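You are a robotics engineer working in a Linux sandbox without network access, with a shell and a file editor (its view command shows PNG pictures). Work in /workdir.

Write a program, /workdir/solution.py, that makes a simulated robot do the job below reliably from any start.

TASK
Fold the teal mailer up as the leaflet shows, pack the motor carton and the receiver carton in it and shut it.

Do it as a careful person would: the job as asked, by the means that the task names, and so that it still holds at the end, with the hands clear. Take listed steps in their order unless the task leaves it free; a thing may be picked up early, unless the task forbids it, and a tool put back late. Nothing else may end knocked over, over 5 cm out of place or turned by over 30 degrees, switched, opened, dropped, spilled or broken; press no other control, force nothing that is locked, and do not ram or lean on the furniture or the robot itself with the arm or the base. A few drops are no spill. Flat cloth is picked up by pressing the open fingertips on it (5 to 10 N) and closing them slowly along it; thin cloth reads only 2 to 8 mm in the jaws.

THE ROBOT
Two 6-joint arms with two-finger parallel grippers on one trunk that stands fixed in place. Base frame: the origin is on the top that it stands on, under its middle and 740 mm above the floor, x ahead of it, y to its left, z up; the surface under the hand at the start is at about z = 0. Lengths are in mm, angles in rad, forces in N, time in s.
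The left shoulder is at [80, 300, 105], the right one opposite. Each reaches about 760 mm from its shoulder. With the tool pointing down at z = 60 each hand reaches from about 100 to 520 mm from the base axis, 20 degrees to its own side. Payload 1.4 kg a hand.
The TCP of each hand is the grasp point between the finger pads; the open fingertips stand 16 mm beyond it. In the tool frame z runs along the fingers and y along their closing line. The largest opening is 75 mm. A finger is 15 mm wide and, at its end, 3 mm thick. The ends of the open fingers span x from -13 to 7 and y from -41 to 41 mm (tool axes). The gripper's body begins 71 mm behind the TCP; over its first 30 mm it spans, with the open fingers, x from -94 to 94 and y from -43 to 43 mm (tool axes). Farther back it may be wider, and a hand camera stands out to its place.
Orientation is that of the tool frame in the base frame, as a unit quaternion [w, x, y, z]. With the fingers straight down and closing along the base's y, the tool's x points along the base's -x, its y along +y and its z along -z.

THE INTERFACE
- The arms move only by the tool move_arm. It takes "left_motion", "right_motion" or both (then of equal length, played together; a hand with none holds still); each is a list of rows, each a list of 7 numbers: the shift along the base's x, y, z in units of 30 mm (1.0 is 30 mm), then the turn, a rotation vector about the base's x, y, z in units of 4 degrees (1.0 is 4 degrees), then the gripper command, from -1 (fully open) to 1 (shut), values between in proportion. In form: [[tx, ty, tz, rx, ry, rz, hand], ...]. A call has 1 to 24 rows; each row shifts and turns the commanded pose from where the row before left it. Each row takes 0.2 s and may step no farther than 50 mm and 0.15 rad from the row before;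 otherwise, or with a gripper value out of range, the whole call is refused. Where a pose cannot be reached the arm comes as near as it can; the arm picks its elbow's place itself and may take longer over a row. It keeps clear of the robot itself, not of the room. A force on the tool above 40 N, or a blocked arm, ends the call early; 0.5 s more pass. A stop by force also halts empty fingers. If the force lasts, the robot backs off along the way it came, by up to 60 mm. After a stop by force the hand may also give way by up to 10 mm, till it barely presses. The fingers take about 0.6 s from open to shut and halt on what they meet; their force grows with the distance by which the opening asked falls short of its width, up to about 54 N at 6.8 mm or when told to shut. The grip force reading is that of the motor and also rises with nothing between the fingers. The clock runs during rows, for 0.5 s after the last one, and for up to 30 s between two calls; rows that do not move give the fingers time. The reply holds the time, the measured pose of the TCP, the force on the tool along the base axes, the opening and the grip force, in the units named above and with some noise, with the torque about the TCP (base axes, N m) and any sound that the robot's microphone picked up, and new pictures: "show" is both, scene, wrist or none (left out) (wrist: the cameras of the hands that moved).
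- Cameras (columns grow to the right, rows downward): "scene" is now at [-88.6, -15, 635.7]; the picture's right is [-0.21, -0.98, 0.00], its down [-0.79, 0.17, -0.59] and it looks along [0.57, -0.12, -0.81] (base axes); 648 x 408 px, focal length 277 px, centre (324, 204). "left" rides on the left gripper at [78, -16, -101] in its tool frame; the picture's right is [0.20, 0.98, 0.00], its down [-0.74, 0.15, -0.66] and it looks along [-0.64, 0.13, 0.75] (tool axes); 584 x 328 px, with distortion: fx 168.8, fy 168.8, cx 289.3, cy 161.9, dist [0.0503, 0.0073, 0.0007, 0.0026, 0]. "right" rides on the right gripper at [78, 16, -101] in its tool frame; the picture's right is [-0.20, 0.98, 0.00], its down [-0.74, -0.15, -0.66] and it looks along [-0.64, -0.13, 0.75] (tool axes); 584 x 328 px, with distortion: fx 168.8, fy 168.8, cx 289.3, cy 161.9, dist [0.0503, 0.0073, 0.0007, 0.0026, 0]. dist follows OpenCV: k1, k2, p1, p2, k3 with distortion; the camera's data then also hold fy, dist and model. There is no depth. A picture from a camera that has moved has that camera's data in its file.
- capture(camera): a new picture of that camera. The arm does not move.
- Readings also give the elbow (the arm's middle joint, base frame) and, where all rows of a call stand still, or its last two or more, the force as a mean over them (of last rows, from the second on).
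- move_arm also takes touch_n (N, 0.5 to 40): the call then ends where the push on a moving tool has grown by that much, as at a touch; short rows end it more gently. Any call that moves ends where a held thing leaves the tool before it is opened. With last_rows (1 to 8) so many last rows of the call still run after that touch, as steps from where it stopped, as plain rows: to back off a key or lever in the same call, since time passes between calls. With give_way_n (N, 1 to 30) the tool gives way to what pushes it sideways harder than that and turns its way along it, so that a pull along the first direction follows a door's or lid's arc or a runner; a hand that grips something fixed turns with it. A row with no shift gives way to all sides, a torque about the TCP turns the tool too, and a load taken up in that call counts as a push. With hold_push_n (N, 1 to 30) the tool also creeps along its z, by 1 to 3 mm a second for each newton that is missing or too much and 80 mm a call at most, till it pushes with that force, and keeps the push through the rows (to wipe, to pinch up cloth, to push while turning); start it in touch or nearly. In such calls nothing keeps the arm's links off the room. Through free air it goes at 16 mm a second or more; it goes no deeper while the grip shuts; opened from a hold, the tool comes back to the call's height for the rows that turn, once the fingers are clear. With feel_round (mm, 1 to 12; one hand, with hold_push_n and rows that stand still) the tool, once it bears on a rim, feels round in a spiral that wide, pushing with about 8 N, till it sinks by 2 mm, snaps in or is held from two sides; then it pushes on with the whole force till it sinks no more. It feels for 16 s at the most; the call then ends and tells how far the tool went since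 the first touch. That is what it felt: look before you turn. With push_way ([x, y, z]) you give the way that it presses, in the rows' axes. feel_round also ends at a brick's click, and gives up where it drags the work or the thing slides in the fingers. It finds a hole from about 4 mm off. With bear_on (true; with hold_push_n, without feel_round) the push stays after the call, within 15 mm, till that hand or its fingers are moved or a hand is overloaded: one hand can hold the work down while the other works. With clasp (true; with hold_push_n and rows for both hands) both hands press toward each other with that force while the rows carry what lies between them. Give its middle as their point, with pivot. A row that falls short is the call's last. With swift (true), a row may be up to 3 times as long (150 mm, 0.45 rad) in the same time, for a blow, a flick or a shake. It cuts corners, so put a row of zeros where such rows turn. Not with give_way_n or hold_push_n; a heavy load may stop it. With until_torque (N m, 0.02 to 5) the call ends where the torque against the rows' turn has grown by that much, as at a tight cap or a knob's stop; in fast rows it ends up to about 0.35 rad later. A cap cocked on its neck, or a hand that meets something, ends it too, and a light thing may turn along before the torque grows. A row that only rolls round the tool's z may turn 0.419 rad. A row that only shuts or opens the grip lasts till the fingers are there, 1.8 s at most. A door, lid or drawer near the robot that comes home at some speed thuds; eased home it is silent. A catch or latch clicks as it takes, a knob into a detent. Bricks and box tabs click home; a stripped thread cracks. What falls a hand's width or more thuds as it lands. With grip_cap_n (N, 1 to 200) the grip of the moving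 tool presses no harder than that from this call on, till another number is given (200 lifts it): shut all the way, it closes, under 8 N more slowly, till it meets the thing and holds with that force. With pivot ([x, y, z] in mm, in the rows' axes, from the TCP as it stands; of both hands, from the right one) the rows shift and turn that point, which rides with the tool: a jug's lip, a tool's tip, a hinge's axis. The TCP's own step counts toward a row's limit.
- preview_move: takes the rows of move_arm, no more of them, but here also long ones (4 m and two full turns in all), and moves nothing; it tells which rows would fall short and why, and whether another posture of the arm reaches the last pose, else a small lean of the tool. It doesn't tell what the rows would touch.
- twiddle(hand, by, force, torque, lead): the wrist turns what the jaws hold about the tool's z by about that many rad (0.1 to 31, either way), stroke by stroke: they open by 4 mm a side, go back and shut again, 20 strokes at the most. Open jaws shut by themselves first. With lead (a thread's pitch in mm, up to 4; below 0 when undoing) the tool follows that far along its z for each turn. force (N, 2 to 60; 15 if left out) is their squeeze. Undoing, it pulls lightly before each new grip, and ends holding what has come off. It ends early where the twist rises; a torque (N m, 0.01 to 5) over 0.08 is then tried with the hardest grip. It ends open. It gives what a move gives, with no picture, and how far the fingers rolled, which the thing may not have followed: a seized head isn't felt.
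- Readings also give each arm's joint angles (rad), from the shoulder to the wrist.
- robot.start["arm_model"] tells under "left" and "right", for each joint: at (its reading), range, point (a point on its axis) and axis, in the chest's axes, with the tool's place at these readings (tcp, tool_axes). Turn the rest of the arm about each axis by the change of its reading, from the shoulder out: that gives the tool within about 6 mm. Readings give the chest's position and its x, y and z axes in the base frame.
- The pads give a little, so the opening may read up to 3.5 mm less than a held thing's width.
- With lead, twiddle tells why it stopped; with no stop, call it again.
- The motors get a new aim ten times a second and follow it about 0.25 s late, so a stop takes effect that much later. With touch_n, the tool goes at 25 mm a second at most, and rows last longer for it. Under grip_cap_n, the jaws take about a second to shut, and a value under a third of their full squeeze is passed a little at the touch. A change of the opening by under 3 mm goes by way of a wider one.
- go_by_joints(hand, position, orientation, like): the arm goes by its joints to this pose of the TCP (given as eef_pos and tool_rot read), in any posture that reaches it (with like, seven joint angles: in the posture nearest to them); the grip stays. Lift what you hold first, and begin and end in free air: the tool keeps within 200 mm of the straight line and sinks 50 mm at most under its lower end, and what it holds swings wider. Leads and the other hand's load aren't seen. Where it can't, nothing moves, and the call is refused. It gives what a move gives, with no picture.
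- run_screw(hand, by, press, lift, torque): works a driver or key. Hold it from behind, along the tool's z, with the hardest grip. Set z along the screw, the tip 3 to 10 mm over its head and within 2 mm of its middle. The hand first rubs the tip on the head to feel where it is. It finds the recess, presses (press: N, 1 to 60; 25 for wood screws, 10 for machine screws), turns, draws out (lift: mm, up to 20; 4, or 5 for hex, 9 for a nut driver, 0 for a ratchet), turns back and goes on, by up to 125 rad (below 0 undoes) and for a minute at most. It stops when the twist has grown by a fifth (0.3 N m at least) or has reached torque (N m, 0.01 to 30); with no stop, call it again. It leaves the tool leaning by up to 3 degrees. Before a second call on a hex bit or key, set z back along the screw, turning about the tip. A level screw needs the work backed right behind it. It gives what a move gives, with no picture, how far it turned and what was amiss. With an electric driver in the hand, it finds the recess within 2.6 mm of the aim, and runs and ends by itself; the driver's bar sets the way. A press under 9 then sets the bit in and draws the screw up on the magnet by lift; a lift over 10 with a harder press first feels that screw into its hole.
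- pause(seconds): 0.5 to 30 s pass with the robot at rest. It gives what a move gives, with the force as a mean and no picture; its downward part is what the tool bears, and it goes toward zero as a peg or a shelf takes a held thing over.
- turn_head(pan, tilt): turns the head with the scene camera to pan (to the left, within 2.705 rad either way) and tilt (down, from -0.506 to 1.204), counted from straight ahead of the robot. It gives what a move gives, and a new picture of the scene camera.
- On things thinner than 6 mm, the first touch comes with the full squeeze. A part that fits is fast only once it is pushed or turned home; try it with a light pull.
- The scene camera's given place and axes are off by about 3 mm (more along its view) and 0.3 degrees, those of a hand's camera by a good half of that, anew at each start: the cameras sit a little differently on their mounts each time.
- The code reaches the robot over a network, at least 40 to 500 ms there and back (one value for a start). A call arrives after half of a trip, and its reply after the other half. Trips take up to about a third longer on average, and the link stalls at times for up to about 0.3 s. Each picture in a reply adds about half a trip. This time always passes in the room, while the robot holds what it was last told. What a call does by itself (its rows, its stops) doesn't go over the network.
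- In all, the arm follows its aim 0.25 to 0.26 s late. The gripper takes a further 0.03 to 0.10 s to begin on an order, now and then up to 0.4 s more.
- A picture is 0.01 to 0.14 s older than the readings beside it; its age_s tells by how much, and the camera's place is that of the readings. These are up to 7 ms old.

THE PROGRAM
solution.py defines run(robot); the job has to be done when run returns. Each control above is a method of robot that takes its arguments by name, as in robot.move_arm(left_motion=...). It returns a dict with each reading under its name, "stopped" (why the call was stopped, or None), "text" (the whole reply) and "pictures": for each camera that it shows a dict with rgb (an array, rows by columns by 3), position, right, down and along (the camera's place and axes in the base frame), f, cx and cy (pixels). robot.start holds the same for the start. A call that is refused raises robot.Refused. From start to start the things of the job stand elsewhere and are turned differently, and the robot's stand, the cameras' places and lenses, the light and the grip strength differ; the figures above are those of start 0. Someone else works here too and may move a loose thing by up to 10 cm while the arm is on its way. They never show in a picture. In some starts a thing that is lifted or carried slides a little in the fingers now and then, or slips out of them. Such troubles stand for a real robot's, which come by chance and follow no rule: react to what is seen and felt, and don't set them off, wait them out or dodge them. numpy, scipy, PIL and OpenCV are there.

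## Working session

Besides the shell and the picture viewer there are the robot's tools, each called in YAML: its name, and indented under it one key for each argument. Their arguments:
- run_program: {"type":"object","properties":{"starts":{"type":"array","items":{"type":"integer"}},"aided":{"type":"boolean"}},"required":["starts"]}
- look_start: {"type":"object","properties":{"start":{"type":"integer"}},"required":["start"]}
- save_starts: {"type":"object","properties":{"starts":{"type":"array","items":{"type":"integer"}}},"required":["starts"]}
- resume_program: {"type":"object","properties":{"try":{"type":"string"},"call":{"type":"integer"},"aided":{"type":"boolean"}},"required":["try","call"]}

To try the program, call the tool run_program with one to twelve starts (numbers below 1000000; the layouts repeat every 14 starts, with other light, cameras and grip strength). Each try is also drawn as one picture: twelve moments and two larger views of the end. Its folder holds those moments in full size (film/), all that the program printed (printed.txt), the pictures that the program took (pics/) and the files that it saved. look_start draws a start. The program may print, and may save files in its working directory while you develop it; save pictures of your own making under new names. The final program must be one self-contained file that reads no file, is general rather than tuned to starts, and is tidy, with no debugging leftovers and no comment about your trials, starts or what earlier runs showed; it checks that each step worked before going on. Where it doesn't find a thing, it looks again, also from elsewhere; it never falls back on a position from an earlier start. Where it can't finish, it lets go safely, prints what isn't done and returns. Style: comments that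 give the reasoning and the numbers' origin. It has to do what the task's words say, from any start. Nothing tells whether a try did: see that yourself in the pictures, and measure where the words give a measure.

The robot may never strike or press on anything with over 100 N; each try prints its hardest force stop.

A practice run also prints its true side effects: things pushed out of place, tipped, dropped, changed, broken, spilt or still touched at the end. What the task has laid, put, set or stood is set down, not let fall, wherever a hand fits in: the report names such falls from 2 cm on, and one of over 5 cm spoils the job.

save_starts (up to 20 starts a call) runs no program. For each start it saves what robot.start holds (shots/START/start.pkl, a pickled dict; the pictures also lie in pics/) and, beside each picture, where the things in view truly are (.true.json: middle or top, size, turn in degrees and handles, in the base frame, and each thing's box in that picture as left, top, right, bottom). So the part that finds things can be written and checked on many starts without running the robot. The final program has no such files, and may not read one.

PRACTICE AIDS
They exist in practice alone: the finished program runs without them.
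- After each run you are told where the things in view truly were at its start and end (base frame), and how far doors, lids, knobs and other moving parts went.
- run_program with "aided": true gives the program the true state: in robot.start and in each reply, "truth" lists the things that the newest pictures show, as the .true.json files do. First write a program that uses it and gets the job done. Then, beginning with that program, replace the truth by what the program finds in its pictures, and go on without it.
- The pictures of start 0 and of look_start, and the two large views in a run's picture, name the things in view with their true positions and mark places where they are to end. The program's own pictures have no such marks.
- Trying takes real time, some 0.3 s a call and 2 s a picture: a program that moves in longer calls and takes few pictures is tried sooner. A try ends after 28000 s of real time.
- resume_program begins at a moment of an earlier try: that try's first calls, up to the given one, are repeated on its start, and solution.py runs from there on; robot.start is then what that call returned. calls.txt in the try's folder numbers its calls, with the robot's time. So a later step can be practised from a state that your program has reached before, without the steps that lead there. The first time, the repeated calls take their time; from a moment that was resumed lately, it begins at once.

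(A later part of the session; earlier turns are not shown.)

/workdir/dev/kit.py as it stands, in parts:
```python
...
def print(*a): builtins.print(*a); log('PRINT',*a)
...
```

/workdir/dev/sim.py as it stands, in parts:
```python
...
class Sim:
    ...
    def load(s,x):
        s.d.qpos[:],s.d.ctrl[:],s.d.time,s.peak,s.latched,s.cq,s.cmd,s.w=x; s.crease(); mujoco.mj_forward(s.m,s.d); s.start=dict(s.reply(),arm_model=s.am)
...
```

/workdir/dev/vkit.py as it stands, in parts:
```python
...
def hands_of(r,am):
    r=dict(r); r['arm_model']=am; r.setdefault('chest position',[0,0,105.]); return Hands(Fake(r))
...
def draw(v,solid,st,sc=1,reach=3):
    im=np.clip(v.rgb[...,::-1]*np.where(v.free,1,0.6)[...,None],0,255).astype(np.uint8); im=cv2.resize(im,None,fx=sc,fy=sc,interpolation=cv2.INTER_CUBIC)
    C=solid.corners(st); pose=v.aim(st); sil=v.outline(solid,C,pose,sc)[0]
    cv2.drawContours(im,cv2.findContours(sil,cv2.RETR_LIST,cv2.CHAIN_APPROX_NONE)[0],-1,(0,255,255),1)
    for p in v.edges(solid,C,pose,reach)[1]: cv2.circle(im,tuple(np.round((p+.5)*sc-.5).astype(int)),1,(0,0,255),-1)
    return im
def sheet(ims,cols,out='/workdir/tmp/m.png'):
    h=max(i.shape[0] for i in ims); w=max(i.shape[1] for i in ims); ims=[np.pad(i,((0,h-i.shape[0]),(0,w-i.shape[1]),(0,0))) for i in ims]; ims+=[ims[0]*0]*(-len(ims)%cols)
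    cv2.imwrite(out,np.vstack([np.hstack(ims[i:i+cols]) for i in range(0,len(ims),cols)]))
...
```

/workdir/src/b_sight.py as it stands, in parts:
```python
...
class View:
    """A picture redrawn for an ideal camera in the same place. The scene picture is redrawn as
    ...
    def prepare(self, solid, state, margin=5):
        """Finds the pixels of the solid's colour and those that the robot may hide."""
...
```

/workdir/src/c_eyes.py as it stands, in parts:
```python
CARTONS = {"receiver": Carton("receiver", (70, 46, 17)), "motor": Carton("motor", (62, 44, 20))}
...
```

```bash
cd /workdir; cat dev/ops.py; cat dev/kit.py; cat dev/b.sh dev/v.sh; cat dev/n1.py
```

```text
def arc(hinge,r,a,off=0):
    """point at distance r along a panel that has turned by a from the direction +1, off toward its outside"""
    return np.array([hinge+r*cosd(a)+off*sind(a),1.5+r*sind(a)-off*cosd(a)])
def ramp(a,xs,ys): return np.array([np.interp(a,xs,y) for y in np.array(ys,float).T]) if np.ndim(ys)>1 else np.interp(a,xs,ys)
HOME=(235,-20,0); QUARTER=(245,-40,90)
STATION=dict(left=(256,-70,-13),right=(254,-8,8))
class Job:
    def __init__(s,H): s.H=H; s.held=False; s.lean=(48,17)
    def f(s,h,spin=0): return Frame(s.H.place+[0,0,spin],h)
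    def park(s,hands=HANDS,width=0):
        s.H.go({h:Frame(HOME,h).way((-20,235,110),(150,20,10),width) for h in hands})
    def press(s,f,h,p,pose,N,high=70):
        H=s.H
        H.go({h:[f.way((p[0],p[1],high),pose,0),f.way((p[0],p[1],14),pose,0)]},step=25)
        H.go({h:[f.way((p[0],p[1],4),pose,0),f.way((p[0],p[1],4),pose,0,(0,0,-N))]},step=6,rest=1)
    def release(s,h,high=70):
        g=s.H.goal[h]; s.H.go({h:[Way(force=(0,0,0)),Way(g.tip*[1,1,0]+[0,0,high])]},step=20)
    def stroke(s,spin,shift,r=92,u=10,N=7,step=6,mu=0.5):
        H=s.H; c0=s.f('left').point([u,0,0])
        def pos(h,k):
            a=90*SIGN[h]+spin*(k-.5); return c0+k*np.r_[shift,0]+r*np.array([cosd(a),sind(a),0])
        def at(h,k,z,F=0,drag=0):
            p=pos(h,k); w=Frame((p[0],p[1],0),h).way((0,0,z),(180,16,0),0,(0,0,-F))
            w.force=w.force+drag*F*unit(pos(h,k+.01)-p); return w
        H.go({h:at(h,0,30) for h in HANDS})
        H.go({h:[at(h,0,8),at(h,0,4,N)] for h in HANDS},step=12,rest=1)
        H.go({h:[at(h,k,4,N,mu) for k in np.linspace(0,1,7)[1:]] for h in HANDS},step=step,rest=1)
        H.go({h:[at(h,1,4),at(h,1,30)] for h in HANDS},step=15)
    def drag(s,goal):
        H=s.H
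        for _ in range(8):
            left=wrap(goal[2]-H.place[2]); d=np.array(goal[:2])-H.place[:2]; H.report()
            if abs(left)<8 and np.linalg.norm(d)<15: return
            n=max(1,abs(left)/45)
            s.stroke(np.clip(left/0.8,-70,70),d/n)
    def flick(s,h,f,hinge,length,u,top,crease=0.19,push=14):
        """f: a frame whose +v points from the hinge to the free edge"""
        H=s.H; edge=hinge+length; lift=crease/length*1000
        W=lambda v,z,F=(0,0,0):f.way((u,v+1,z),(180,0,0),0,F)
        H.go({h:[W(edge+14,60),W(edge+12,8)]},step=25)
        H.go({h:[W(edge+10,0,(0,0,-4)),W(edge,0,(0,-2,-4)),W(edge,0,(0,-push,-4))]},step=4,rest=1)
        def A(a): T=lift*min(1,a/18); return W(*arc(hinge,length,a,1.5),(0,-push*cosd(a)-T*sind(a),-push*sind(a)+T*cosd(a)))
        H.go({h:[A(a) for a in np.linspace(0,top,7)]},step=3)
        H.go({h:[A(top*.6),W(*arc(hinge,length,top*.5,1.5),(0,-3,0)),W(edge+15,25)]},step=10)
    def front_wall(s,h='right',peak=160):
        H=s.H; o=OTHER[h]; f=s.f(h,-90); g=s.f(o,-90)
        if not s.held: s.press(g,o,(0,20),(180,25,0),14)
        H.go({o:Way(force=(0,0,-27))}); s.flick(h,f,49,60.5,-20,34)
        f=s.f(h,-90); a0=H.angles()['front']
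        if a0<6: raise GiveUp('flick')
        R=lambda a:(180,ramp(a,[30,100,160],[55,45,25]),0)
        def W(a,off=3,F=0):
            v,z=arc(49,48,a,off)
            return f.way((-22,v,max(z,3.5)),R(a),0,np.array([0,-sind(a),cosd(a)])*F)
        H.go({h:[f.way((-22,125,25),R(0),0),f.way((-22,120,3.5),R(0),0,(0,0,-1))]},step=12,rest=1)
        H.go({h:f.way((-22,97,3.5),R(0),0,(0,-3,-1))},step=5,rest=1)
        for b0,b1 in ((10,60),(60,90),(90,120),(120,135),(135,150),(150,165)):
            H.go({h:[W(a,F=3) for a in np.linspace(b0,b1,int((b1-b0)/7)+1)]},step=12,rest=1)
        H.look()
        H.go({h:[W(a) for a in np.linspace(165,60,8)]+[Way(W(60,20).tip+[0,0,50])]},step=20)
        s.release(o); s.park(); H.report()
    def swing(s,h,goal):
        H=s.H; a=H.angles()['front']; f=s.f(h); p0=H.place.copy()
        u,z=arc(49,35,a); R=attitude(90 if h=='left' else 90)
        W=lambda f,dz,w:f.way((-u if w else -49,25,z+dz),attitude(90,0,10),w)
        H.go({h:[W(f,60,40),W(f,0,40)]},step=20)
        H.go({h:W(f,0,0)},step=3,rest=3)
        d=np.array(goal)-p0; d[2]=wrap(d[2])
        H.go({h:[W(Frame(p0+k*d,h),0,0) for k in np.linspace(0,1,8)]},step=15,rest=1)
        H.go({h:Way(width=40)},rest=3); H.go({h:W(Frame(goal,h),60,40)}); H.report()
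    def back_wall(s,h,peak=162):
        H=s.H; f=s.f(h); o=OTHER[h]; g=s.f(o)
        s.press(g,o,(-8,55),(90,0,33),18,90)
        H.go({h:[f.way((222,130,60),(180,64,5),0),f.way((222,105,-25),(180,64,0),0),f.way((222,35,-38),(180,64,0),0)]},step=25)
        def W(a):
            u,z=arc(49,173,a,ramp(a,[0,60,90,130],[30,20,8,3]))
            return f.way((u,ramp(a,[60,90],[35,42]),z),(180,ramp(a,[0,20,90,150],[64,68,55,30]),ramp(a,[80,120],[0,-10])),0)
        def P(a,F=0,off=3):
            u,z=arc(49,46,a,off); return f.way((u,35,z),(180,35,-5),0,(-F*sind(a),0,F*cosd(a)))
        H.go({h:[W(a) for a in np.linspace(0,76,10)]},step=25,rest=1); H.look()
        H.go({h:[W(a) for a in np.linspace(76,32,6)]},step=25)
        s.release(o,40); H.go({o:g.way((0,137,50),(180,28,0),0)}); s.press(g,o,(0,137),(180,28,0),20,40)
        H.go({h:[W(a) for a in np.linspace(32,130,13)]},step=25,rest=1); H.look()
        H.go({h:[P(130,2,6),P(140,4)]},step=15,rest=1)
        H.go({h:[P(150,6),P(peak,12)]},step=6,rest=1); H.look()
        H.go({h:[P(a) for a in np.linspace(150,85,6)]+[P(85,0,15),Way(P(85,0,15).tip+f.axes@[20,130,20])]},step=20)
        s.release(o); s.park()
    def grip_way(s,f,a,w,dz=0,N=0):
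        return f.way(fold((-84,s.lean[0],1.5),front=a)+[-0.2*dz,0,dz],(90,a-90,s.lean[1]),w,(0,0,-N))
    def hold_front(s,h,N=10,goal=None,upright=90):
        H=s.H; f=s.f(h); a=s.angle('front'); goal=goal or STATION[OTHER[h]]
        H.go({h:[s.grip_way(f,min(a,upright),36,60),s.grip_way(f,min(a,upright),36)]},step=25)
        H.go({h:s.grip_way(f,a,0)},rest=2); f=Frame(goal,h); a=upright or a; s.grip=(f,a)
        H.go({h:[s.grip_way(f,a,0),s.grip_way(f,a,0,0,N)]},step=15,rest=1); H.look()
    def let_go(s,h):
        H=s.H; f,a=s.grip; H.go({h:[Way(force=(0,0,0)),Way(width=36),Way(width=36),s.grip_way(f,a,36,60)]},step=25)
    def angle(s,n):
        return s.H.angles()[n] if s.H.sim else {short(k):t['now'] for k,t in s.H.truth.items() if 'now' in t and k.startswith('teal')}[n]
    def back_ear(s,h,peak=172):
        H=s.H; f=s.f(h); a=s.angle('back')
        def W(e,R,F=0):
            A=dict(ear=e,back=min(a,83)+F*ramp(e,[0,90,150],[3,0,-8]))
            return f.way(fold((49+22,79.7+34,-4),**A),R,0,spin(**A)@[0,0,F])
        out=lambda w,d:Way(w.tip+f.axes@d,w.R,0,(0,0,0))
        R=leaning(195,104,56)
        H.go({h:[out(W(-35,R),[0,50,40]),W(-35,R)]},step=25)
        H.go({h:[W(e,R,1.7*(e>0)) for e in np.linspace(-20,112,9)]+[W(50,R),out(W(40,R),[0,60,30])]},step=14)
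        R=leaning(80,116,48)
        H.go({h:[out(W(28,R),[-20,75,35]),out(W(28,R),[-12,28,8])]},step=25)
        H.go({h:[W(e,R,1.7*(e>45)) for e in np.linspace(28,peak,13)]},step=12,rest=1); H.look()
        H.go({h:[W(e,R) for e in np.linspace(peak-15,80,5)]+[out(W(80,R),[-10,45,15])]},step=20)
    def front_ear(s,h,peak=158):
        H=s.H; f=s.f(h); a=s.angle('front')
        def W(e,r=33,F=0):
            A=dict(ear=e,front=a)
            return f.way(fold((-82,79.7+r,-4),**A),leaning(92,84,46),0,spin(**A)@[0,0,F])
        H.go({h:[Way(W(0).tip+f.axes@[0,45,10],W(0).R,0),Way(W(-50).tip+f.axes@[-5,30,10]),W(-50)]},step=25)
        H.go({h:[W(e,F=1.7*(e>0)) for e in np.linspace(-35,peak,15)]},step=12,rest=1); H.look()
        H.go({h:[W(e) for e in np.linspace(peak-15,70,6)]+[Way(W(70).tip+f.axes@[0,60,30])]},step=20)
    def right_back(s,h,peak=98):
        H=s.H; f=s.f(h); a0=s.angle('back')
        def W(a,out=0):
            u,z=arc(49,112,a,5)
            return f.way((u,84+out,z),(180,62,6),0)
        H.go({h:[W(a0,90),W(a0-18,80),W(a0-18)]},step=25)
        H.go({h:[W(a) for a in np.linspace(a0-18,peak,5)]},step=12,rest=1); H.look()
        H.go({h:[W(72),W(70,80),W(90,100)]},step=20); H.look()
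    def side(s,h,u=-10,pitch=26):
        H=s.H; o=OTHER[h]; f=s.f(h); g,a=s.grip
        up=s.grip_way(g,a,0); T=turn_deg(g.axes[:,0],8*SIGN[h]); c=g.point((0,83,0)); up=Way(c+T@(up.tip-c)+[0,0,2],T@up.R,0,(0,0,0))
        H.go({o:up,h:f.way((u,232,40),(180,48,0),0)},step=25)
        H.go({h:[f.way((u,228,7),(180,48,0),0),f.way((u,194,6),(180,48,0),0)]},step=14); H.look()
        def A(b,F=0): return f.way(fold((u,194,-4-17*sind(max(42-b,0))),outer=b),(180,ramp(b,[15,90],[48,60]),ramp(b,[10,60],[0,pitch])),0,spin(outer=b)@[0,0,F])
        H.go({o:[s.grip_way(g,a,0),s.grip_way(g,a,0,0,12)],h:A(14)},step=12,rest=1)
        H.go({h:[A(b,1) for b in np.linspace(14,94,9)]},step=18,rest=1); H.look(); f=s.f(h)
        def N(t,w=None,F=0):
            p=fold((u,198,-.5),inner=max(t-90,min(t/2,7)),top=t-max(t-90,min(t/2,7)),outer=90)
            roll=ramp(t,[30,45,70,90,120,150,170],[60,56,42,33,20,6,0])
            if w is None: w=min(OPEN,(85.5-p[1])/cosd(roll)) if t>45 else OPEN
            return f.way(p,(180,roll,pitch),w,(0,0,-F),finger=(0,-1,1))
        H.go({h:[N(5,w) for w in np.linspace(0,75,11)]},step=12)
        H.go({h:[N(t,F=2.2*sind(t)) for t in (15,30,45,60,72,84,96,108,120)]},step=8,rest=1); H.look()
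        s.let_go(o); s.park([o])
        H.go({h:[N(t,F=F) for t,F in ((130,3),(140,4),(150,5),(155,5))]},step=5,rest=2); H.look()
        s.seat(h,s.f(h),u,pitch)
    def seat(s,h,f,u,pitch):
        H=s.H; P=(180,0,pitch)
        for w in(9.1,8.7,9.5):
            H.go({h:f.way((u,80,17),P,w,(0,0,0))},step=3,rest=2); t=H.reading.get('text',''); log('grip',H.reading.get(h+'_grip_force'))
            H.go({h:[f.way((u,80,15),P,w,(0,0,-6)),f.way((u,80,7),P,w,(0,0,-8))]},step=2.5,rest=1); t+=H.reading.get('text',''); log('grip',H.reading.get(h+'_grip_force'))
            H.go({h:Way(force=(0,0,0))},rest=1); v=f.local(H.tip(h))[1]
            if 'click' in t or H.sim: break
            H.go({h:[Way(width=15),f.way((u,80,24),P,15)]},step=8)
        else: raise GiveUp('no click')
        H.go({h:[Way(width=30),Way(width=30),f.way((u-10,v,80),P,30)]},step=20)
        s.park([h]); H.look()
CREASE=dict(front=((-49,0),(0,1,0)),back=((49,0),(0,-1,0)),lid=((110,0),(0,-1,0)),tuck=((203.5,0),(0,-1,0)),ear=((0,79.7),(1,0,0)),outer=((0,83.3),(1,0,0)),top=((0,144.3),(1,0,0)),inner=((0,151),(1,0,0)),wing=((0,71.4),(1,0,0)))
def fold(p,**angles):
    for n,a in angles.items():
        c=np.array([*CREASE[n][0],1.5]); p=c+turn_deg(CREASE[n][1],a)@(p-c)
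    return p
def leaning(cam,toward,angle): return turn_deg([-sind(toward),cosd(toward),0],angle)@attitude(cam)
def axes(z,x):
    z=unit(z); x=unit(np.array(x,float)-z*(z@x)); return np.array([x,np.cross(z,x),z]).T
def spin(**angles):
    R=np.eye(3)
    for n,a in angles.items(): R=turn_deg(CREASE[n][1],a)@R
    return R
def reseat(s,h,w=9.1,u=-15):
    H=s.H; f=s.f(h)
    H.go({h:[f.way((u-10,78,85),(180,0,15),36),f.way((u,78,28),(180,0,15),36)]},step=20)
    H.go({h:f.way((u,80,28),(180,0,15),w)},step=5,rest=3)
    H.go({h:[f.way((u,80,26),(180,0,15),w,(0,0,-6)),f.way((u,80,12),(180,0,15),w,(0,0,-8))]},step=2.5,rest=1); log('grip',H.reading.get(h+'_grip_force'))
    H.go({h:Way(force=(0,0,0))},rest=1); t=f.local(H.tip(h))
    H.go({h:[Way(width=30),Way(width=30),f.way((u-10,t[1],80),(180,0,15),30)]},step=20); s.park([h])
def side_on(tilt): return axes((-sind(tilt),-cosd(tilt),0),(-1,0,0))
def tuck(s,h,peak=110,twist=94,tilt=55,hold=24,v=12,N=2):
    H=s.H; f=s.f(h); o=OTHER[h]; g=s.f(o); A=dict(lid=s.angle('lid'),back=s.angle('back')); r=44
    def G(w,out=0,F=(0,0,0)): return g.way(fold((158+out*sind(hold),60+out*cosd(hold),1.5),**A),spin(**A)@side_on(hold),w,F)
    def T(a,w,out=0):
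        B=dict(tuck=a,**A)
        return f.way(fold((203.5+34+out*sind(tilt),v+out*cosd(tilt),1.5),**B),spin(**B)@side_on(tilt),w)
    aside=lambda w,d:Way(w.tip+f.axes@d,w.R,w.width)
    H.go({o:[G(55,90),G(55)]},step=25)
    H.go({o:G(0)},rest=2)
    H.go({h:[aside(T(0,50),[0,150,-50]),aside(T(0,50),[0,90,-10]),aside(T(0,50),[0,50,0]),T(0,50)]},step=25)
    H.go({h:T(0,0)},rest=2)
    H.go({h:[T(a,0) for a in np.linspace(0,twist,10)[1:]]},step=20,rest=1)
    H.go({h:[T(a,0) for a in np.linspace(twist,48,5)[1:]]+[T(48,30),T(48,30),T(48,30,40)]},step=20)
    a0=48; push=lambda a:N*ramp(a,[a0,a0+40],[0,1])*np.array([-cosd(a)*(a<90),0,-sind(a)])
    def W(a,out=0,load=1):
        off=1.5+3*max(cosd(a),0); n=r*sind(a)-off*cosd(a)
        return f.way(fold((203.5+r*cosd(a)+off*sind(a)+out,v+out,1.5+n),**A),spin(**A)@side_on(tilt),60,load*push(a),finger=(-1,0,0))
    H.go({h:[W(a0,25),W(a0-8)]},step=20)
    H.go({h:[W(a) for a in np.linspace(a0,90,6)]},step=15,rest=1)
    H.go({h:[W(a) for a in np.linspace(90,peak,4)]},step=8,rest=1); H.look()
    H.go({h:[W(a,load=0) for a in np.linspace(peak-15,55,4)]+[W(55,15,0),aside(W(55,15,0),[0,90,0])]},step=15)
    H.go({o:[G(55),G(55),G(55),G(55,90)]},step=25)
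def wing(s,h,peak=165,b=90,tilt=24):
    H=s.H; f=s.f(h); r=40; b0=s.angle('back')
    def W(a,b=b,out=0,w=None):
        off=1.5+3*max(cosd(a),0); n=r*sind(a)-off*cosd(a)
        F=0
        if w is None: w=60 if a<100 else min(60,n+ramp(a,[100,130],[12,1.5])); F=2.4*(b>80)
        return f.way(fold((154,71.4+r*cosd(a)+off*sind(a)+out,1.5+n+ramp(a,[0,30,90,130],[0,8,5,0])),back=b),spin(back=90)@side_on(tilt),w,(-F*max(cosd(a),0),-F*sind(a),0),finger=(-1,0,0))
    H.go({h:[W(0,b0-12,60),W(0,b0-12)]},step=25)
    H.go({h:[W(0,x) for x in np.linspace(b0-12,b,4)]+[W(a) for a in np.linspace(0,100,9)]},step=12,rest=1)
    H.go({h:[W(a) for a in np.linspace(100,peak,8)]},step=8,rest=2); H.look()
    H.go({h:[W(a,w=72) for a in np.linspace(peak-20,85,4)]+[W(85,out=70,w=72)]},step=15)
Job.reseat=reseat; Job.tuck=tuck; Job.wing=wing
TRAY=dict(lid=0,front=82,back=64,**{s+n:90 for s in 'LR' for n in('fe','be','out','top','in')})
TRAY=dict(lid=0,front=86,back=83,**{s+n:90 for s in 'LR' for n in('fe','be','out','top','in')})
def shut(s,h,v=4,tilt=50,t=106,r=38,b=91,k=0.7,dl=20,err=(0,0,0),end=63,cap=0.0,ease=6):
    H=s.H; f=s.f(h); a0=s.angle('tuck'); b0=s.angle('back'); f.origin=f.origin+err
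    D=lambda a:np.array([-sind(a),0,cosd(a)])
    def P(a,l=0,lean=0,behind=0,up=0,load=1):
        A=dict(lid=l,back=ramp(a,[a0+10,95],[b0,b])); q=fold((203.5+r,v,-1.5*max(cosd(a+l-lean),0)),tuck=a,**A); n=spin(**A)[:,2]
        R=spin(back=90+lean); w=(q-fold((150,0,0),**A))@n/(R[:,2]@n)
        Mt=160*ramp(a,[a0,t],[.15,1]); N2=Mt/r; d=(q-w*R[:,2]-fold((110,v,0),**A))@spin(**A)[:,0]
        N1=max(0,170*ramp(l,[0,15],[0,1])-N2*(r+93.5*cosd(a)))/d*(behind==0)
        F=k*load*(N1*D(l+90)+N2*D(l+a+90)); F[0]=min(F[0],cap)
        return f.way(q+[0,0,up+LIFT],R@side_on(tilt),min(OPEN,w+behind),F,finger=R[:,2])
    LIFT=0 if H.sim else 2
    start=P(a0,behind=18,up=30,load=0)
    H.go({h:[Way(start.tip+f.axes@[0,150,-30],start.R,start.width),Way(start.tip+f.axes@[0,90,0]),start]},step=25)
    H.go({h:[P(a,ramp(a,[a0,85],[0,4]),ramp(a,[70,95],[0,5-dl]),ramp(a,[a0,100],[18,12])) for a in np.linspace(a0,94,6)]},step=8,rest=1)
    H.go({h:[P(96,5,5-dl,5),P(t-ease,7,7-dl)]},step=4,rest=1)
    H.go({h:[P(t-ease,l,l-dl) for l in np.linspace(10,22,3)]},step=10,rest=1)
    H.go({h:[P(t-ease,l,l-dl) for l in np.linspace(28,38,3)]},step=10,rest=1)
    H.go({h:[P(t,l,l-dl) for l in np.linspace(46,54,3)]},step=8,rest=1); H.look(h)
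    H.go({h:[P(t,l,l-dl) for l in np.linspace(58,end,2)]},step=8,rest=1)
    d=93.5-r*sind(t-90+dl)/cosd(dl)
    def L(l,lean=0,w=55,F=3,up=0,d=d): return f.way(fold((110+d,v,0),lid=l,back=b)+[0,0,up+LIFT],spin(back=90+lean)@side_on(tilt),w,(0,0,-F),finger=(1,0,1))
    H.go({h:[L(end+1,33,45),L(end+1,26,50),L(end+2,20,55),L(end+4,15,60)]},step=10,rest=1)
    H.go({h:[L(l,12,60) for l in(72,78,84,90)]+[L(90,12,60,F=10)]},step=5,rest=2)
    H.go({h:[L(90,12,w,F=10) for w in np.linspace(56,d*-1+93.5+2,8)]},step=5,rest=2); H.look()
    H.go({h:[L(90,12,w,F=6) for w in(32,36)]+[L(90,12,36,F=0),L(90,12,36,F=0,up=30)]},step=6); H.look(); H.go({h:L(90,w=60,F=0,up=100)})
Job.shut=shut


import pickle, time, os, traceback, builtins
np.set_printoptions(precision=1,suppress=True,linewidth=200)
LOG=[None]; VERB=[1]; CK={}
def log(*a):
    if LOG[0] is None: LOG[0]=open('log.txt','w')
    builtins.print(*a,file=LOG[0],flush=True)
def print(*a): builtins.print(*a); log('PRINT',*a)
def short(n):
    n=n[12:]
    for a,b in(('inner wall','inner'),('outer wall','outer'),('wall top','top'),('lid wing','wing'),('tuck flap','tuck'),(' wall','')): n=n.replace(a,b)
    return n
class Spy:
    def __init__(s,robot): s.r=robot; s.start=robot.start; s.Refused=robot.Refused; s.n=0; s.truth={}; s.t0=time.time(); s.all=dict(robot.start); s.note(robot.start)
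    def note(s,r):
        for t in r.get('truth',[]): s.truth[t['name']]=dict(t,n=s.n)
    def __getattr__(s,k):
        f=getattr(s.r,k)
        def g(**a):
            r=f(**a); s.n+=1; s.note(r); s.t=r.get('t',s.t); s.all={**s.all,**r}
            ex=[l for l in r['text'].split('\n') if l and not any(k in l.split(':')[0] for k in('left_','right_','chest','head pan','allow a turn','pictures','taken','truth','so far')) and not l.startswith('t:')]
            if ex: log(f'  #{s.n} TEXT',[l[:260] for l in ex])
            if r.get('pictures'): pickle.dump(dict(r={k:v for k,v in s.all.items() if k!='arm_model'},truth=s.truth,n=s.n),open(f'look{s.n:03d}.pkl','wb'),protocol=4)
            return r
        return g
    def place(s):
        m=s.truth.get('teal mailer'); return np.array([*m['centre'][:2],wrap(m['yaw']+90)]) if m else np.zeros(3)
    def angles(s): return {short(n):t['now'] for n,t in sorted(s.truth.items()) if 'now' in t and n.startswith('teal') and t['n']==s.n}
def after(cls,name,fn):
    old=getattr(cls,name)
    def new(s,*a,**k):
        r=old(s,*a,**k); fn(s,r,*a,**k); return r
    setattr(cls,name,new)
def before(cls,name,fn):
    old=getattr(cls,name)
    def new(s,*a,**k):
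        fn(s,*a,**k); return old(s,*a,**k)
    setattr(cls,name,new)
def unreach(s,h,goal,miss,q):
    if getattr(s,'un',None)!=(s.robot.n,h): log('  UNREACH',h,goal.tip,round(miss,1),np.round(q,2).tolist())
    s.un=(s.robot.n,h)
before(Hands,'out_of_reach',unreach)
def elbow(s,rows,options):
    if 'left' in rows[0]:
        a=s.arm['left']; q=s.joints('left'); ey=0
        for r in rows[::2]:
            g=r['left'][1]; q=a.solve(g.tip-TIP*g.R[:,2],g.R,q)[0]; ey=max(ey,a.chain(q)[2][2][1])
        if ey>350: log('  ELBOW',round(ey))
before(Hands,'send',elbow)
def went(s,r,moves,*a,**k):
    if VERB[0]>1:
        for h in moves:
            f=Frame(JOB[0].eyes.place(),h); t=s.tip(h)
            log(f" #{s.robot.n} t{s.reading['t']:.0f}",h[0],f.local(t),'err',f.axes.T@(t-s.goal[h].tip),'F',(f.axes.T@s.force(h)).round(),'w',s.width(h))
after(Hands,'go',went)
def told(s,r,*a,**k):
    R=s.hands.robot; A=R.angles(); old=s.__dict__.setdefault('old',{}); d=s.place()-R.place(); d[2]=wrap(d[2])
    ch={n:a for n,a in A.items() if n in s.state and (abs(a-old.get(n,(0,0))[0])>2.5 or abs(s[n]-old.get(n,(0,0))[1])>2.5)}; old.update({n:(a,s[n]) for n,a in ch.items()})
    log(f"#{R.n} t{R.t:.0f} LOOK",R.place(),'err',d,'tilt',R.truth.get('teal mailer',{}).get('tilt'),' '.join(f"{n.replace('left ','L').replace('right ','R')}={a:.0f}({s[n]:.0f})" for n,a in ch.items()),getattr(s,'note',''))
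    s.__dict__.setdefault('hist',{})[R.n]=dict(s.state); pickle.dump((s.hands.robot.start['arm_model'],s.hist),open('states.pkl','wb'))
after(Eyes,'find_blank',told)
if hasattr(Eyes,'look'): after(Eyes,'look',told)
def cal(s,r,views):
    told(s,r); log('CAL',r,*[arm_errors(s.state,h) for h in HANDS],*[np.array([s[c,k] for k in range(6)]) for c in('scene',)+HANDS])
after(Eyes,'calibrate',cal)
def cart(s,r,name,*a):
    R=s.hands.robot; t=R.truth.get(name+' carton')
    log(f'#{R.n} t{R.t:.0f} CARTON',name,t and (t['centre'],t['yaw'],t['tilt']),'wrist' if a else '', None if r is None or not t else np.array([r['x']-t['centre'][0],r['y']-t['centre'][1],wrap(2*(r['yaw']-t['yaw']))/2]))
after(Eyes,'find_carton',cart); after(Eyes,'check_carton',cart)
JOB=[None]
def keep(s,what,*a,**k):
    H=s.hands; R=H.robot; log(f'== #{R.n} t{H.reading["t"]:.0f} real {time.time()-R.t0:.0f}',what)
    g=lambda w:(w.tip,w.R,w.width,w.force)
    CK.setdefault(R.n,pickle.dumps(dict(command=H.command,heading=H.heading,goal={h:g(w) for h,w in H.goal.items()},truth=R.truth,
        reading={k:v for k,v in H.reading.items() if k!='pictures'},state=s.eyes.state,job={k:v for k,v in s.__dict__.items() if k not in('hands','eyes')})))
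    pickle.dump(CK,open('ck.pkl','wb'))
before(Worker,'until',keep)
def begin(robot,cls,resume=None):
    R=Spy(robot); R.t=0
    if resume:
        CK.update({n:c for n,c in pickle.load(open(f'/workdir/runs/{resume[0]}/ck.pkl','rb')).items() if n<=resume[1]}); c=pickle.loads(CK[resume[1]])
        for k,v in c['reading'].items(): robot.start.setdefault(k,v)
        robot.start['arm_model']=c['reading']['arm_model']
    J=JOB[0]=cls(R); H=J.hands
    if resume:
        R.n=resume[1]; R.truth=c['truth']; H.command=c['command']; H.heading=c['heading']; H.goal={h:Way(*w) for h,w in c['goal'].items()}; J.eyes.state=c['state']; J.__dict__.update(c['job'])
        for h in HANDS: H.arm[h]=H.model[h].corrected(arm_errors(c['state'],h))
    return J
def guarded(f):
    try: f()
    except Exception: log(traceback.format_exc()); builtins.print(traceback.format_exc()[-300:])
    log('END real',round(time.time()-JOB[0].hands.robot.t0))
#!/bin/bash
cd /workdir/dev; cat ../src/[a-e]_*.py kit.py "$@" > /workdir/solution.py; python3 -m py_compile /workdir/solution.py; date
#!/bin/bash
cd /workdir/dev; f=$1; shift; cat ../src/a_core.py ../src/b_sight.py ../src/c_eyes.py ../src/d_job.py vkit.py $f > ../tmp/v_$f; python3 ../tmp/v_$f "$@"
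def run(robot):
    J=begin(robot,Worker); VERB[0]=1
    guarded(lambda:(J.wake(),J.clear_bench()))
```

```bash
cd /workdir; ls runs | tail -20; ls runs/060_start0 runs/060_start0/pics | head -90; cat runs/060_start0/log.txt | cut -c1-220 | tail -30; cat dev/vkit.py
```

```text
044_start6
045_start6
046_start6
047_start6
048_start6
049_start6
050_start6
051_start6
052_start6
053_start6
054_start6
055_start6
056_start6
057_start6
058_start6
059_start6
060_start0
060_start4
060_start7
060_start8
runs/060_start0:
calls.txt
ck.pkl
film
film.png
log.txt
look002.pkl
look003.pkl
look004.pkl
look005.pkl
look006.pkl
look007.pkl
look008.pkl
look009.pkl
look010.pkl
look011.pkl
look012.pkl
look013.pkl
look014.pkl
look016.pkl
look025.pkl
look026.pkl
look028.pkl
look030.pkl
look032.pkl
pics
printed.txt
solution.py
states.pkl

runs/060_start0/pics:
000_left.json
000_left.png
000_right.json
000_right.png
000_scene.json
000_scene.png
002_scene.json
002_scene.png
003_scene.json
003_scene.png
004_left.json
004_left.png
004_right.json
004_right.png
005_left.json
005_left.png
005_right.json
005_right.png
006_left.json
006_left.png
006_right.json
006_right.png
008_left.json
008_left.png
008_right.json
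008_right.png
009_left.json
009_left.png
009_right.json
009_right.png
011_left.json
011_left.png
011_right.json
011_right.png
012_left.json
012_left.png
012_right.json
012_right.png
014_left.json
014_left.png
014_right.json
014_right.png
015_scene.json
015_scene.png
016_scene.json
016_scene.png
017_scene.json
017_scene.png
019_left.json
019_left.png
031_scene.json
031_scene.png
032_scene.json
032_scene.png
034_scene.json
034_scene.png
036_scene.json
036_scene.png
038_scene.json
#16 t0 CARTON receiver ([247.0, 138.0, 9.0], -79.0, 0) wrist [-6.1 -3.7 -1.3]
#25 t0 CARTON receiver ([247.0, 297.0, 9.0], 56.0, 0)  [-3.7 -3.9 -1.9]
== #25 t51 real 89 making room for the mailer
#26 t0 CARTON motor ([164.0, -414.0, 10.0], 34.0, 0)  None
#28 t0 CARTON motor ([164.0, -414.0, 10.0], 34.0, 0)  None
#30 t0 CARTON motor ([164.0, -414.0, 10.0], 34.0, 0)  None
#32 t0 CARTON motor ([164.0, -414.0, 10.0], 34.0, 0)  None
Traceback (most recent call last):
  File "solution.py", line 1043, in guarded
    try: f()
         ~^^
  File "solution.py", line 1048, in <lambda>
    guarded(lambda:(J.wake(),J.clear_bench()))
                             ~~~~~~~~~~~~~^^
  File "solution.py", line 944, in clear_bench
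    self.until(f"making room for the mailer", aside, lambda n: self.shelve(name), 5)
    ~~~~~~~~~~^^^^^^^^^^^^^^^^^^^^^^^^^^^^^^^^^^^^^^^^^^^^^^^^^^^^^^^^^^^^^^^^^^^^^^
  File "solution.py", line 990, in new
    fn(s,*a,**k); return old(s,*a,**k)
                         ~~~^^^^^^^^^^
  File "solution.py", line 798, in until
    if done():
       ~~~~^^
  File "solution.py", line 942, in aside
    carton = self.find(name)
  File "solution.py", line 865, in find
    raise Setback(f"the {name} carton is not in sight")
<run_path>.Setback: the motor carton is not in sight

END real 103
import pickle,json,glob,time,sys
np.set_printoptions(precision=1,suppress=True,linewidth=200)
class Fake:
    def __init__(s,start): s.start=start
def hands_of(r,am):
    r=dict(r); r['arm_model']=am; r.setdefault('chest position',[0,0,105.]); return Hands(Fake(r))
M=Mailer()
def blank_state():
    s=dict(x=200.,y=-60.,yaw=180.,pitch=0.,z=0.,**{n:0. for n in M.panels})
    s.update({(c,k):0. for c in('scene',)+HANDS for k in range(6)}); s.update({(h,'arm',k):0. for h in HANDS for k in range(11)}); return s
def draw(v,solid,st,sc=1,reach=3):
    im=np.clip(v.rgb[...,::-1]*np.where(v.free,1,0.6)[...,None],0,255).astype(np.uint8); im=cv2.resize(im,None,fx=sc,fy=sc,interpolation=cv2.INTER_CUBIC)
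    C=solid.corners(st); pose=v.aim(st); sil=v.outline(solid,C,pose,sc)[0]
    cv2.drawContours(im,cv2.findContours(sil,cv2.RETR_LIST,cv2.CHAIN_APPROX_NONE)[0],-1,(0,255,255),1)
    for p in v.edges(solid,C,pose,reach)[1]: cv2.circle(im,tuple(np.round((p+.5)*sc-.5).astype(int)),1,(0,0,255),-1)
    return im
def sheet(ims,cols,out='/workdir/tmp/m.png'):
    h=max(i.shape[0] for i in ims); w=max(i.shape[1] for i in ims); ims=[np.pad(i,((0,h-i.shape[0]),(0,w-i.shape[1]),(0,0))) for i in ims]; ims+=[ims[0]*0]*(-len(ims)%cols)
    cv2.imwrite(out,np.vstack([np.hstack(ims[i:i+cols]) for i in range(0,len(ims),cols)]))
def truth_of(n,cam='scene'):
    d=json.load(open(f'/workdir/shots/{n}/pics/000_{cam}.true.json')); d=d if isinstance(d,list) else d.get('things',d); return {t['name']:t for t in d}
def why(W,h,ways):
    arm,q=W.hands.arm[h],W.hands.joints(h); post=np.vstack([p for p,_ in POST.values()]); G={}
    for i,way in enumerate(ways):
        q,miss=arm.solve(way.tip-TIP*way.R[:,2],way.R,q); parts=body(arm,q,OPEN); m=np.degrees(np.minimum(q-arm.limits[:,0],arm.limits[:,1]-q))
        g={f'J{m.argmin()+1}':4*m.min()-10*miss}
        for n,(p,r) in parts.items():
            g[f'{n}/wall']=WALL-p[:,1].max()-r; g[f'{n}/post']=cdist(p,post).min()-r-27
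            if n not in("column","upper arm","elbow","forearm"):
                for o in("column","upper arm"): g[f'{n}/{o}']=cdist(p,parts[o][0]).min()-r-parts[o][1]
        for k,v in g.items(): G[k]=min(G.get(k,(999,0)),(round(v),i))
    return sorted(G.items(),key=lambda x:x[1])[:3]
def true_place(T):
    """blank pose from the centres of its flat panels"""
    m=T['teal mailer']; y0=m['yaw']+90; L={'inner wall':(0,180.5),'wall top':(0,147.6),'outer wall':(0,113.8),'front ear':(-79.7,102),'back ear':(79.7,102)}; a=[];b=[]
    for s,sg in(('left',1),('right',-1)):
        for n,(u,v) in L.items():
            t=T.get(f'teal mailer {s} {n}')
            if t: a.append((u,sg*v)); b.append(t['centre'][:2])
    a=np.array(a+[(0,0)]); b=np.array(b+[m['centre'][:2]]); A=a-a.mean(0); B=b-b.mean(0); yaw=np.degrees(np.arctan2((A[:,0]*B[:,1]-A[:,1]*B[:,0]).sum(),(A*B).sum()))
    c=b.mean(0)-turn_deg(UP,yaw)[:2,:2]@a.mean(0); return dict(x=c[0],y=c[1],yaw=yaw)
```

```bash
cd /workdir; cat dev/v11.py; cat > dev/v13.py <<'E'
am,hist=pickle.load(open('/workdir/runs/060_start0/states.pkl','rb')); st=hist[max(hist)]
ims=[]
for n in (26,28,30,32):
    d=pickle.load(open(f'/workdir/runs/060_start0/look{n:03d}.pkl','rb')); H=hands_of(d['r'],am); v=View('scene',d['r']['pictures']['scene'],H)
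    c=CARTONS['motor']; s={**st,'x':164,'y':-414,'z':0,'yaw':34}; v.prepare(c,s); im=draw(v,c,s); im[v.coloured>0]=(255,0,255); ims.append(im); print(np.flatnonzero(v.coloured.sum(1)>90))
sheet(ims,2)
E
dev/v.sh v13.py
```

```text
for run in sys.argv[1:]:
    fs=sorted(glob.glob(f'/workdir/runs/{run}/look*.pkl')); am=pickle.load(open(f'/workdir/runs/{run}/states.pkl','rb'))[0]; L=[pickle.load(open(f,'rb')) for f in fs]
    W=[l for l in L if 'left' in l['r']['pictures'] and 'right' in l['r']['pictures']]; S=[l for l in L if l['n']==W[-1]['n']+1][0]; sr={**W[-1]['r'],**S['r']}
    H=hands_of(sr,am); H.robot.capture=lambda camera:sr; E=Eyes(H); sv=E.find_blank(); T=true_place(S['truth']); t0=time.time()
    V=[View(h,l['r']['pictures'][h],hands_of(l['r'],am)) for h in HANDS for l in W]; ok=E.calibrate(V+[sv]); d=E.place()-list(T.values()); d[2]=wrap(d[2])
    print(run,ok,d,round(time.time()-t0,1),*[arm_errors(E.state,h) for h in HANDS],np.array([E['scene',k] for k in range(6)]))
    for h in HANDS:
        P=[]
        for p in((240,0,20),(240,200*SIGN[h],20),(400,300*SIGN[h],100),(300,100*SIGN[h],150),(400,0,100)):
            q=H.model[h].solve(np.array(p),attitude(180),H.joints(h))[0]; P.append(H.arm[h].pose(q)[0]-p)
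        print('   ',h,*P)Traceback (most recent call last):
  File "/workdir/dev/../tmp/v_v13.py", line 1009, in <module>
    d=pickle.load(open(f'/workdir/runs/060_start0/look{n:03d}.pkl','rb')); H=hands_of(d['r'],am); v=View('scene',d['r']['pictures']['scene'],H)
                                                                             ~~~~~~~~^^^^^^^^^^^
  File "/workdir/dev/../tmp/v_v13.py", line 970, in hands_of
    r=dict(r); r['arm_model']=am; r.setdefault('chest position',[0,0,105.]); return Hands(Fake(r))
                                                                                    ~~~~~^^^^^^^^^
  File "/workdir/dev/../tmp/v_v13.py", line 187, in __init__
    self.command = {h: self.read_pose(h) for h in HANDS}
                       ~~~~~~~~~~~~~~^^^
  File "/workdir/dev/../tmp/v_v13.py", line 200, in read_pose
    w, x, y, z = self.reading[h + "_tool_rot"]
                 ~~~~~~~~~~~~^^^^^^^^^^^^^^^^^
KeyError: 'left_tool_rot'
```

View /workdir/tmp/m.png

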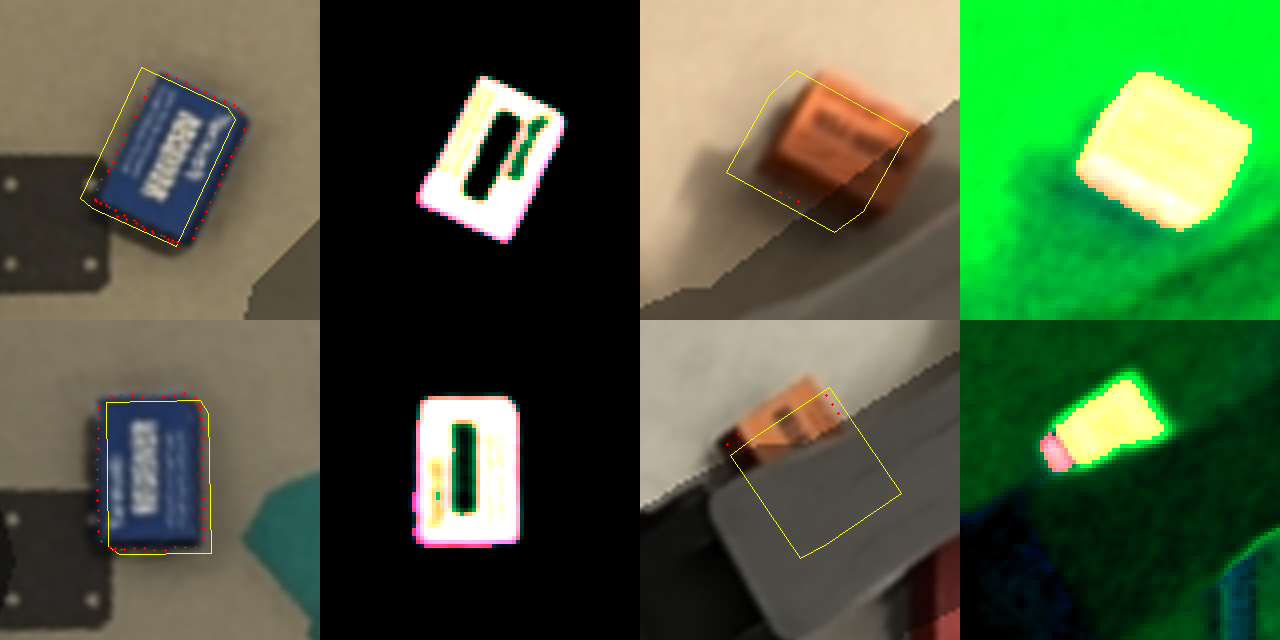

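View /workdir/runs/060_start0/pics/032_scene.png

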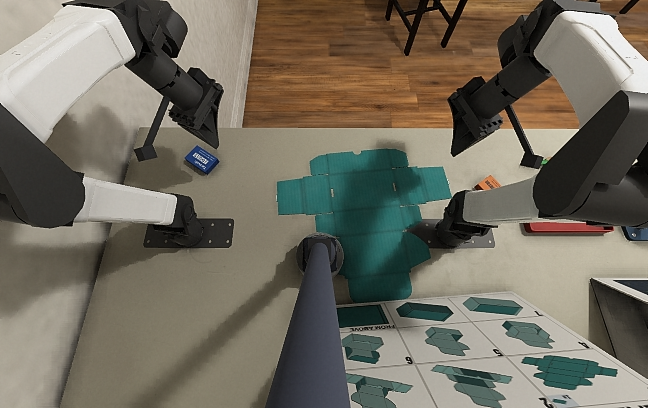

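```bash
cd /workdir; python3 -c "
import cv2,numpy as np
ims=[cv2.imread(f'runs/060_start0/pics/0{n}_scene.png') for n in (32,34,36,38)]
cv2.imwrite('tmp/m.png',np.vstack([np.hstack(ims[:2]),np.hstack(ims[2:])]))"
```

```text
(no output)
```

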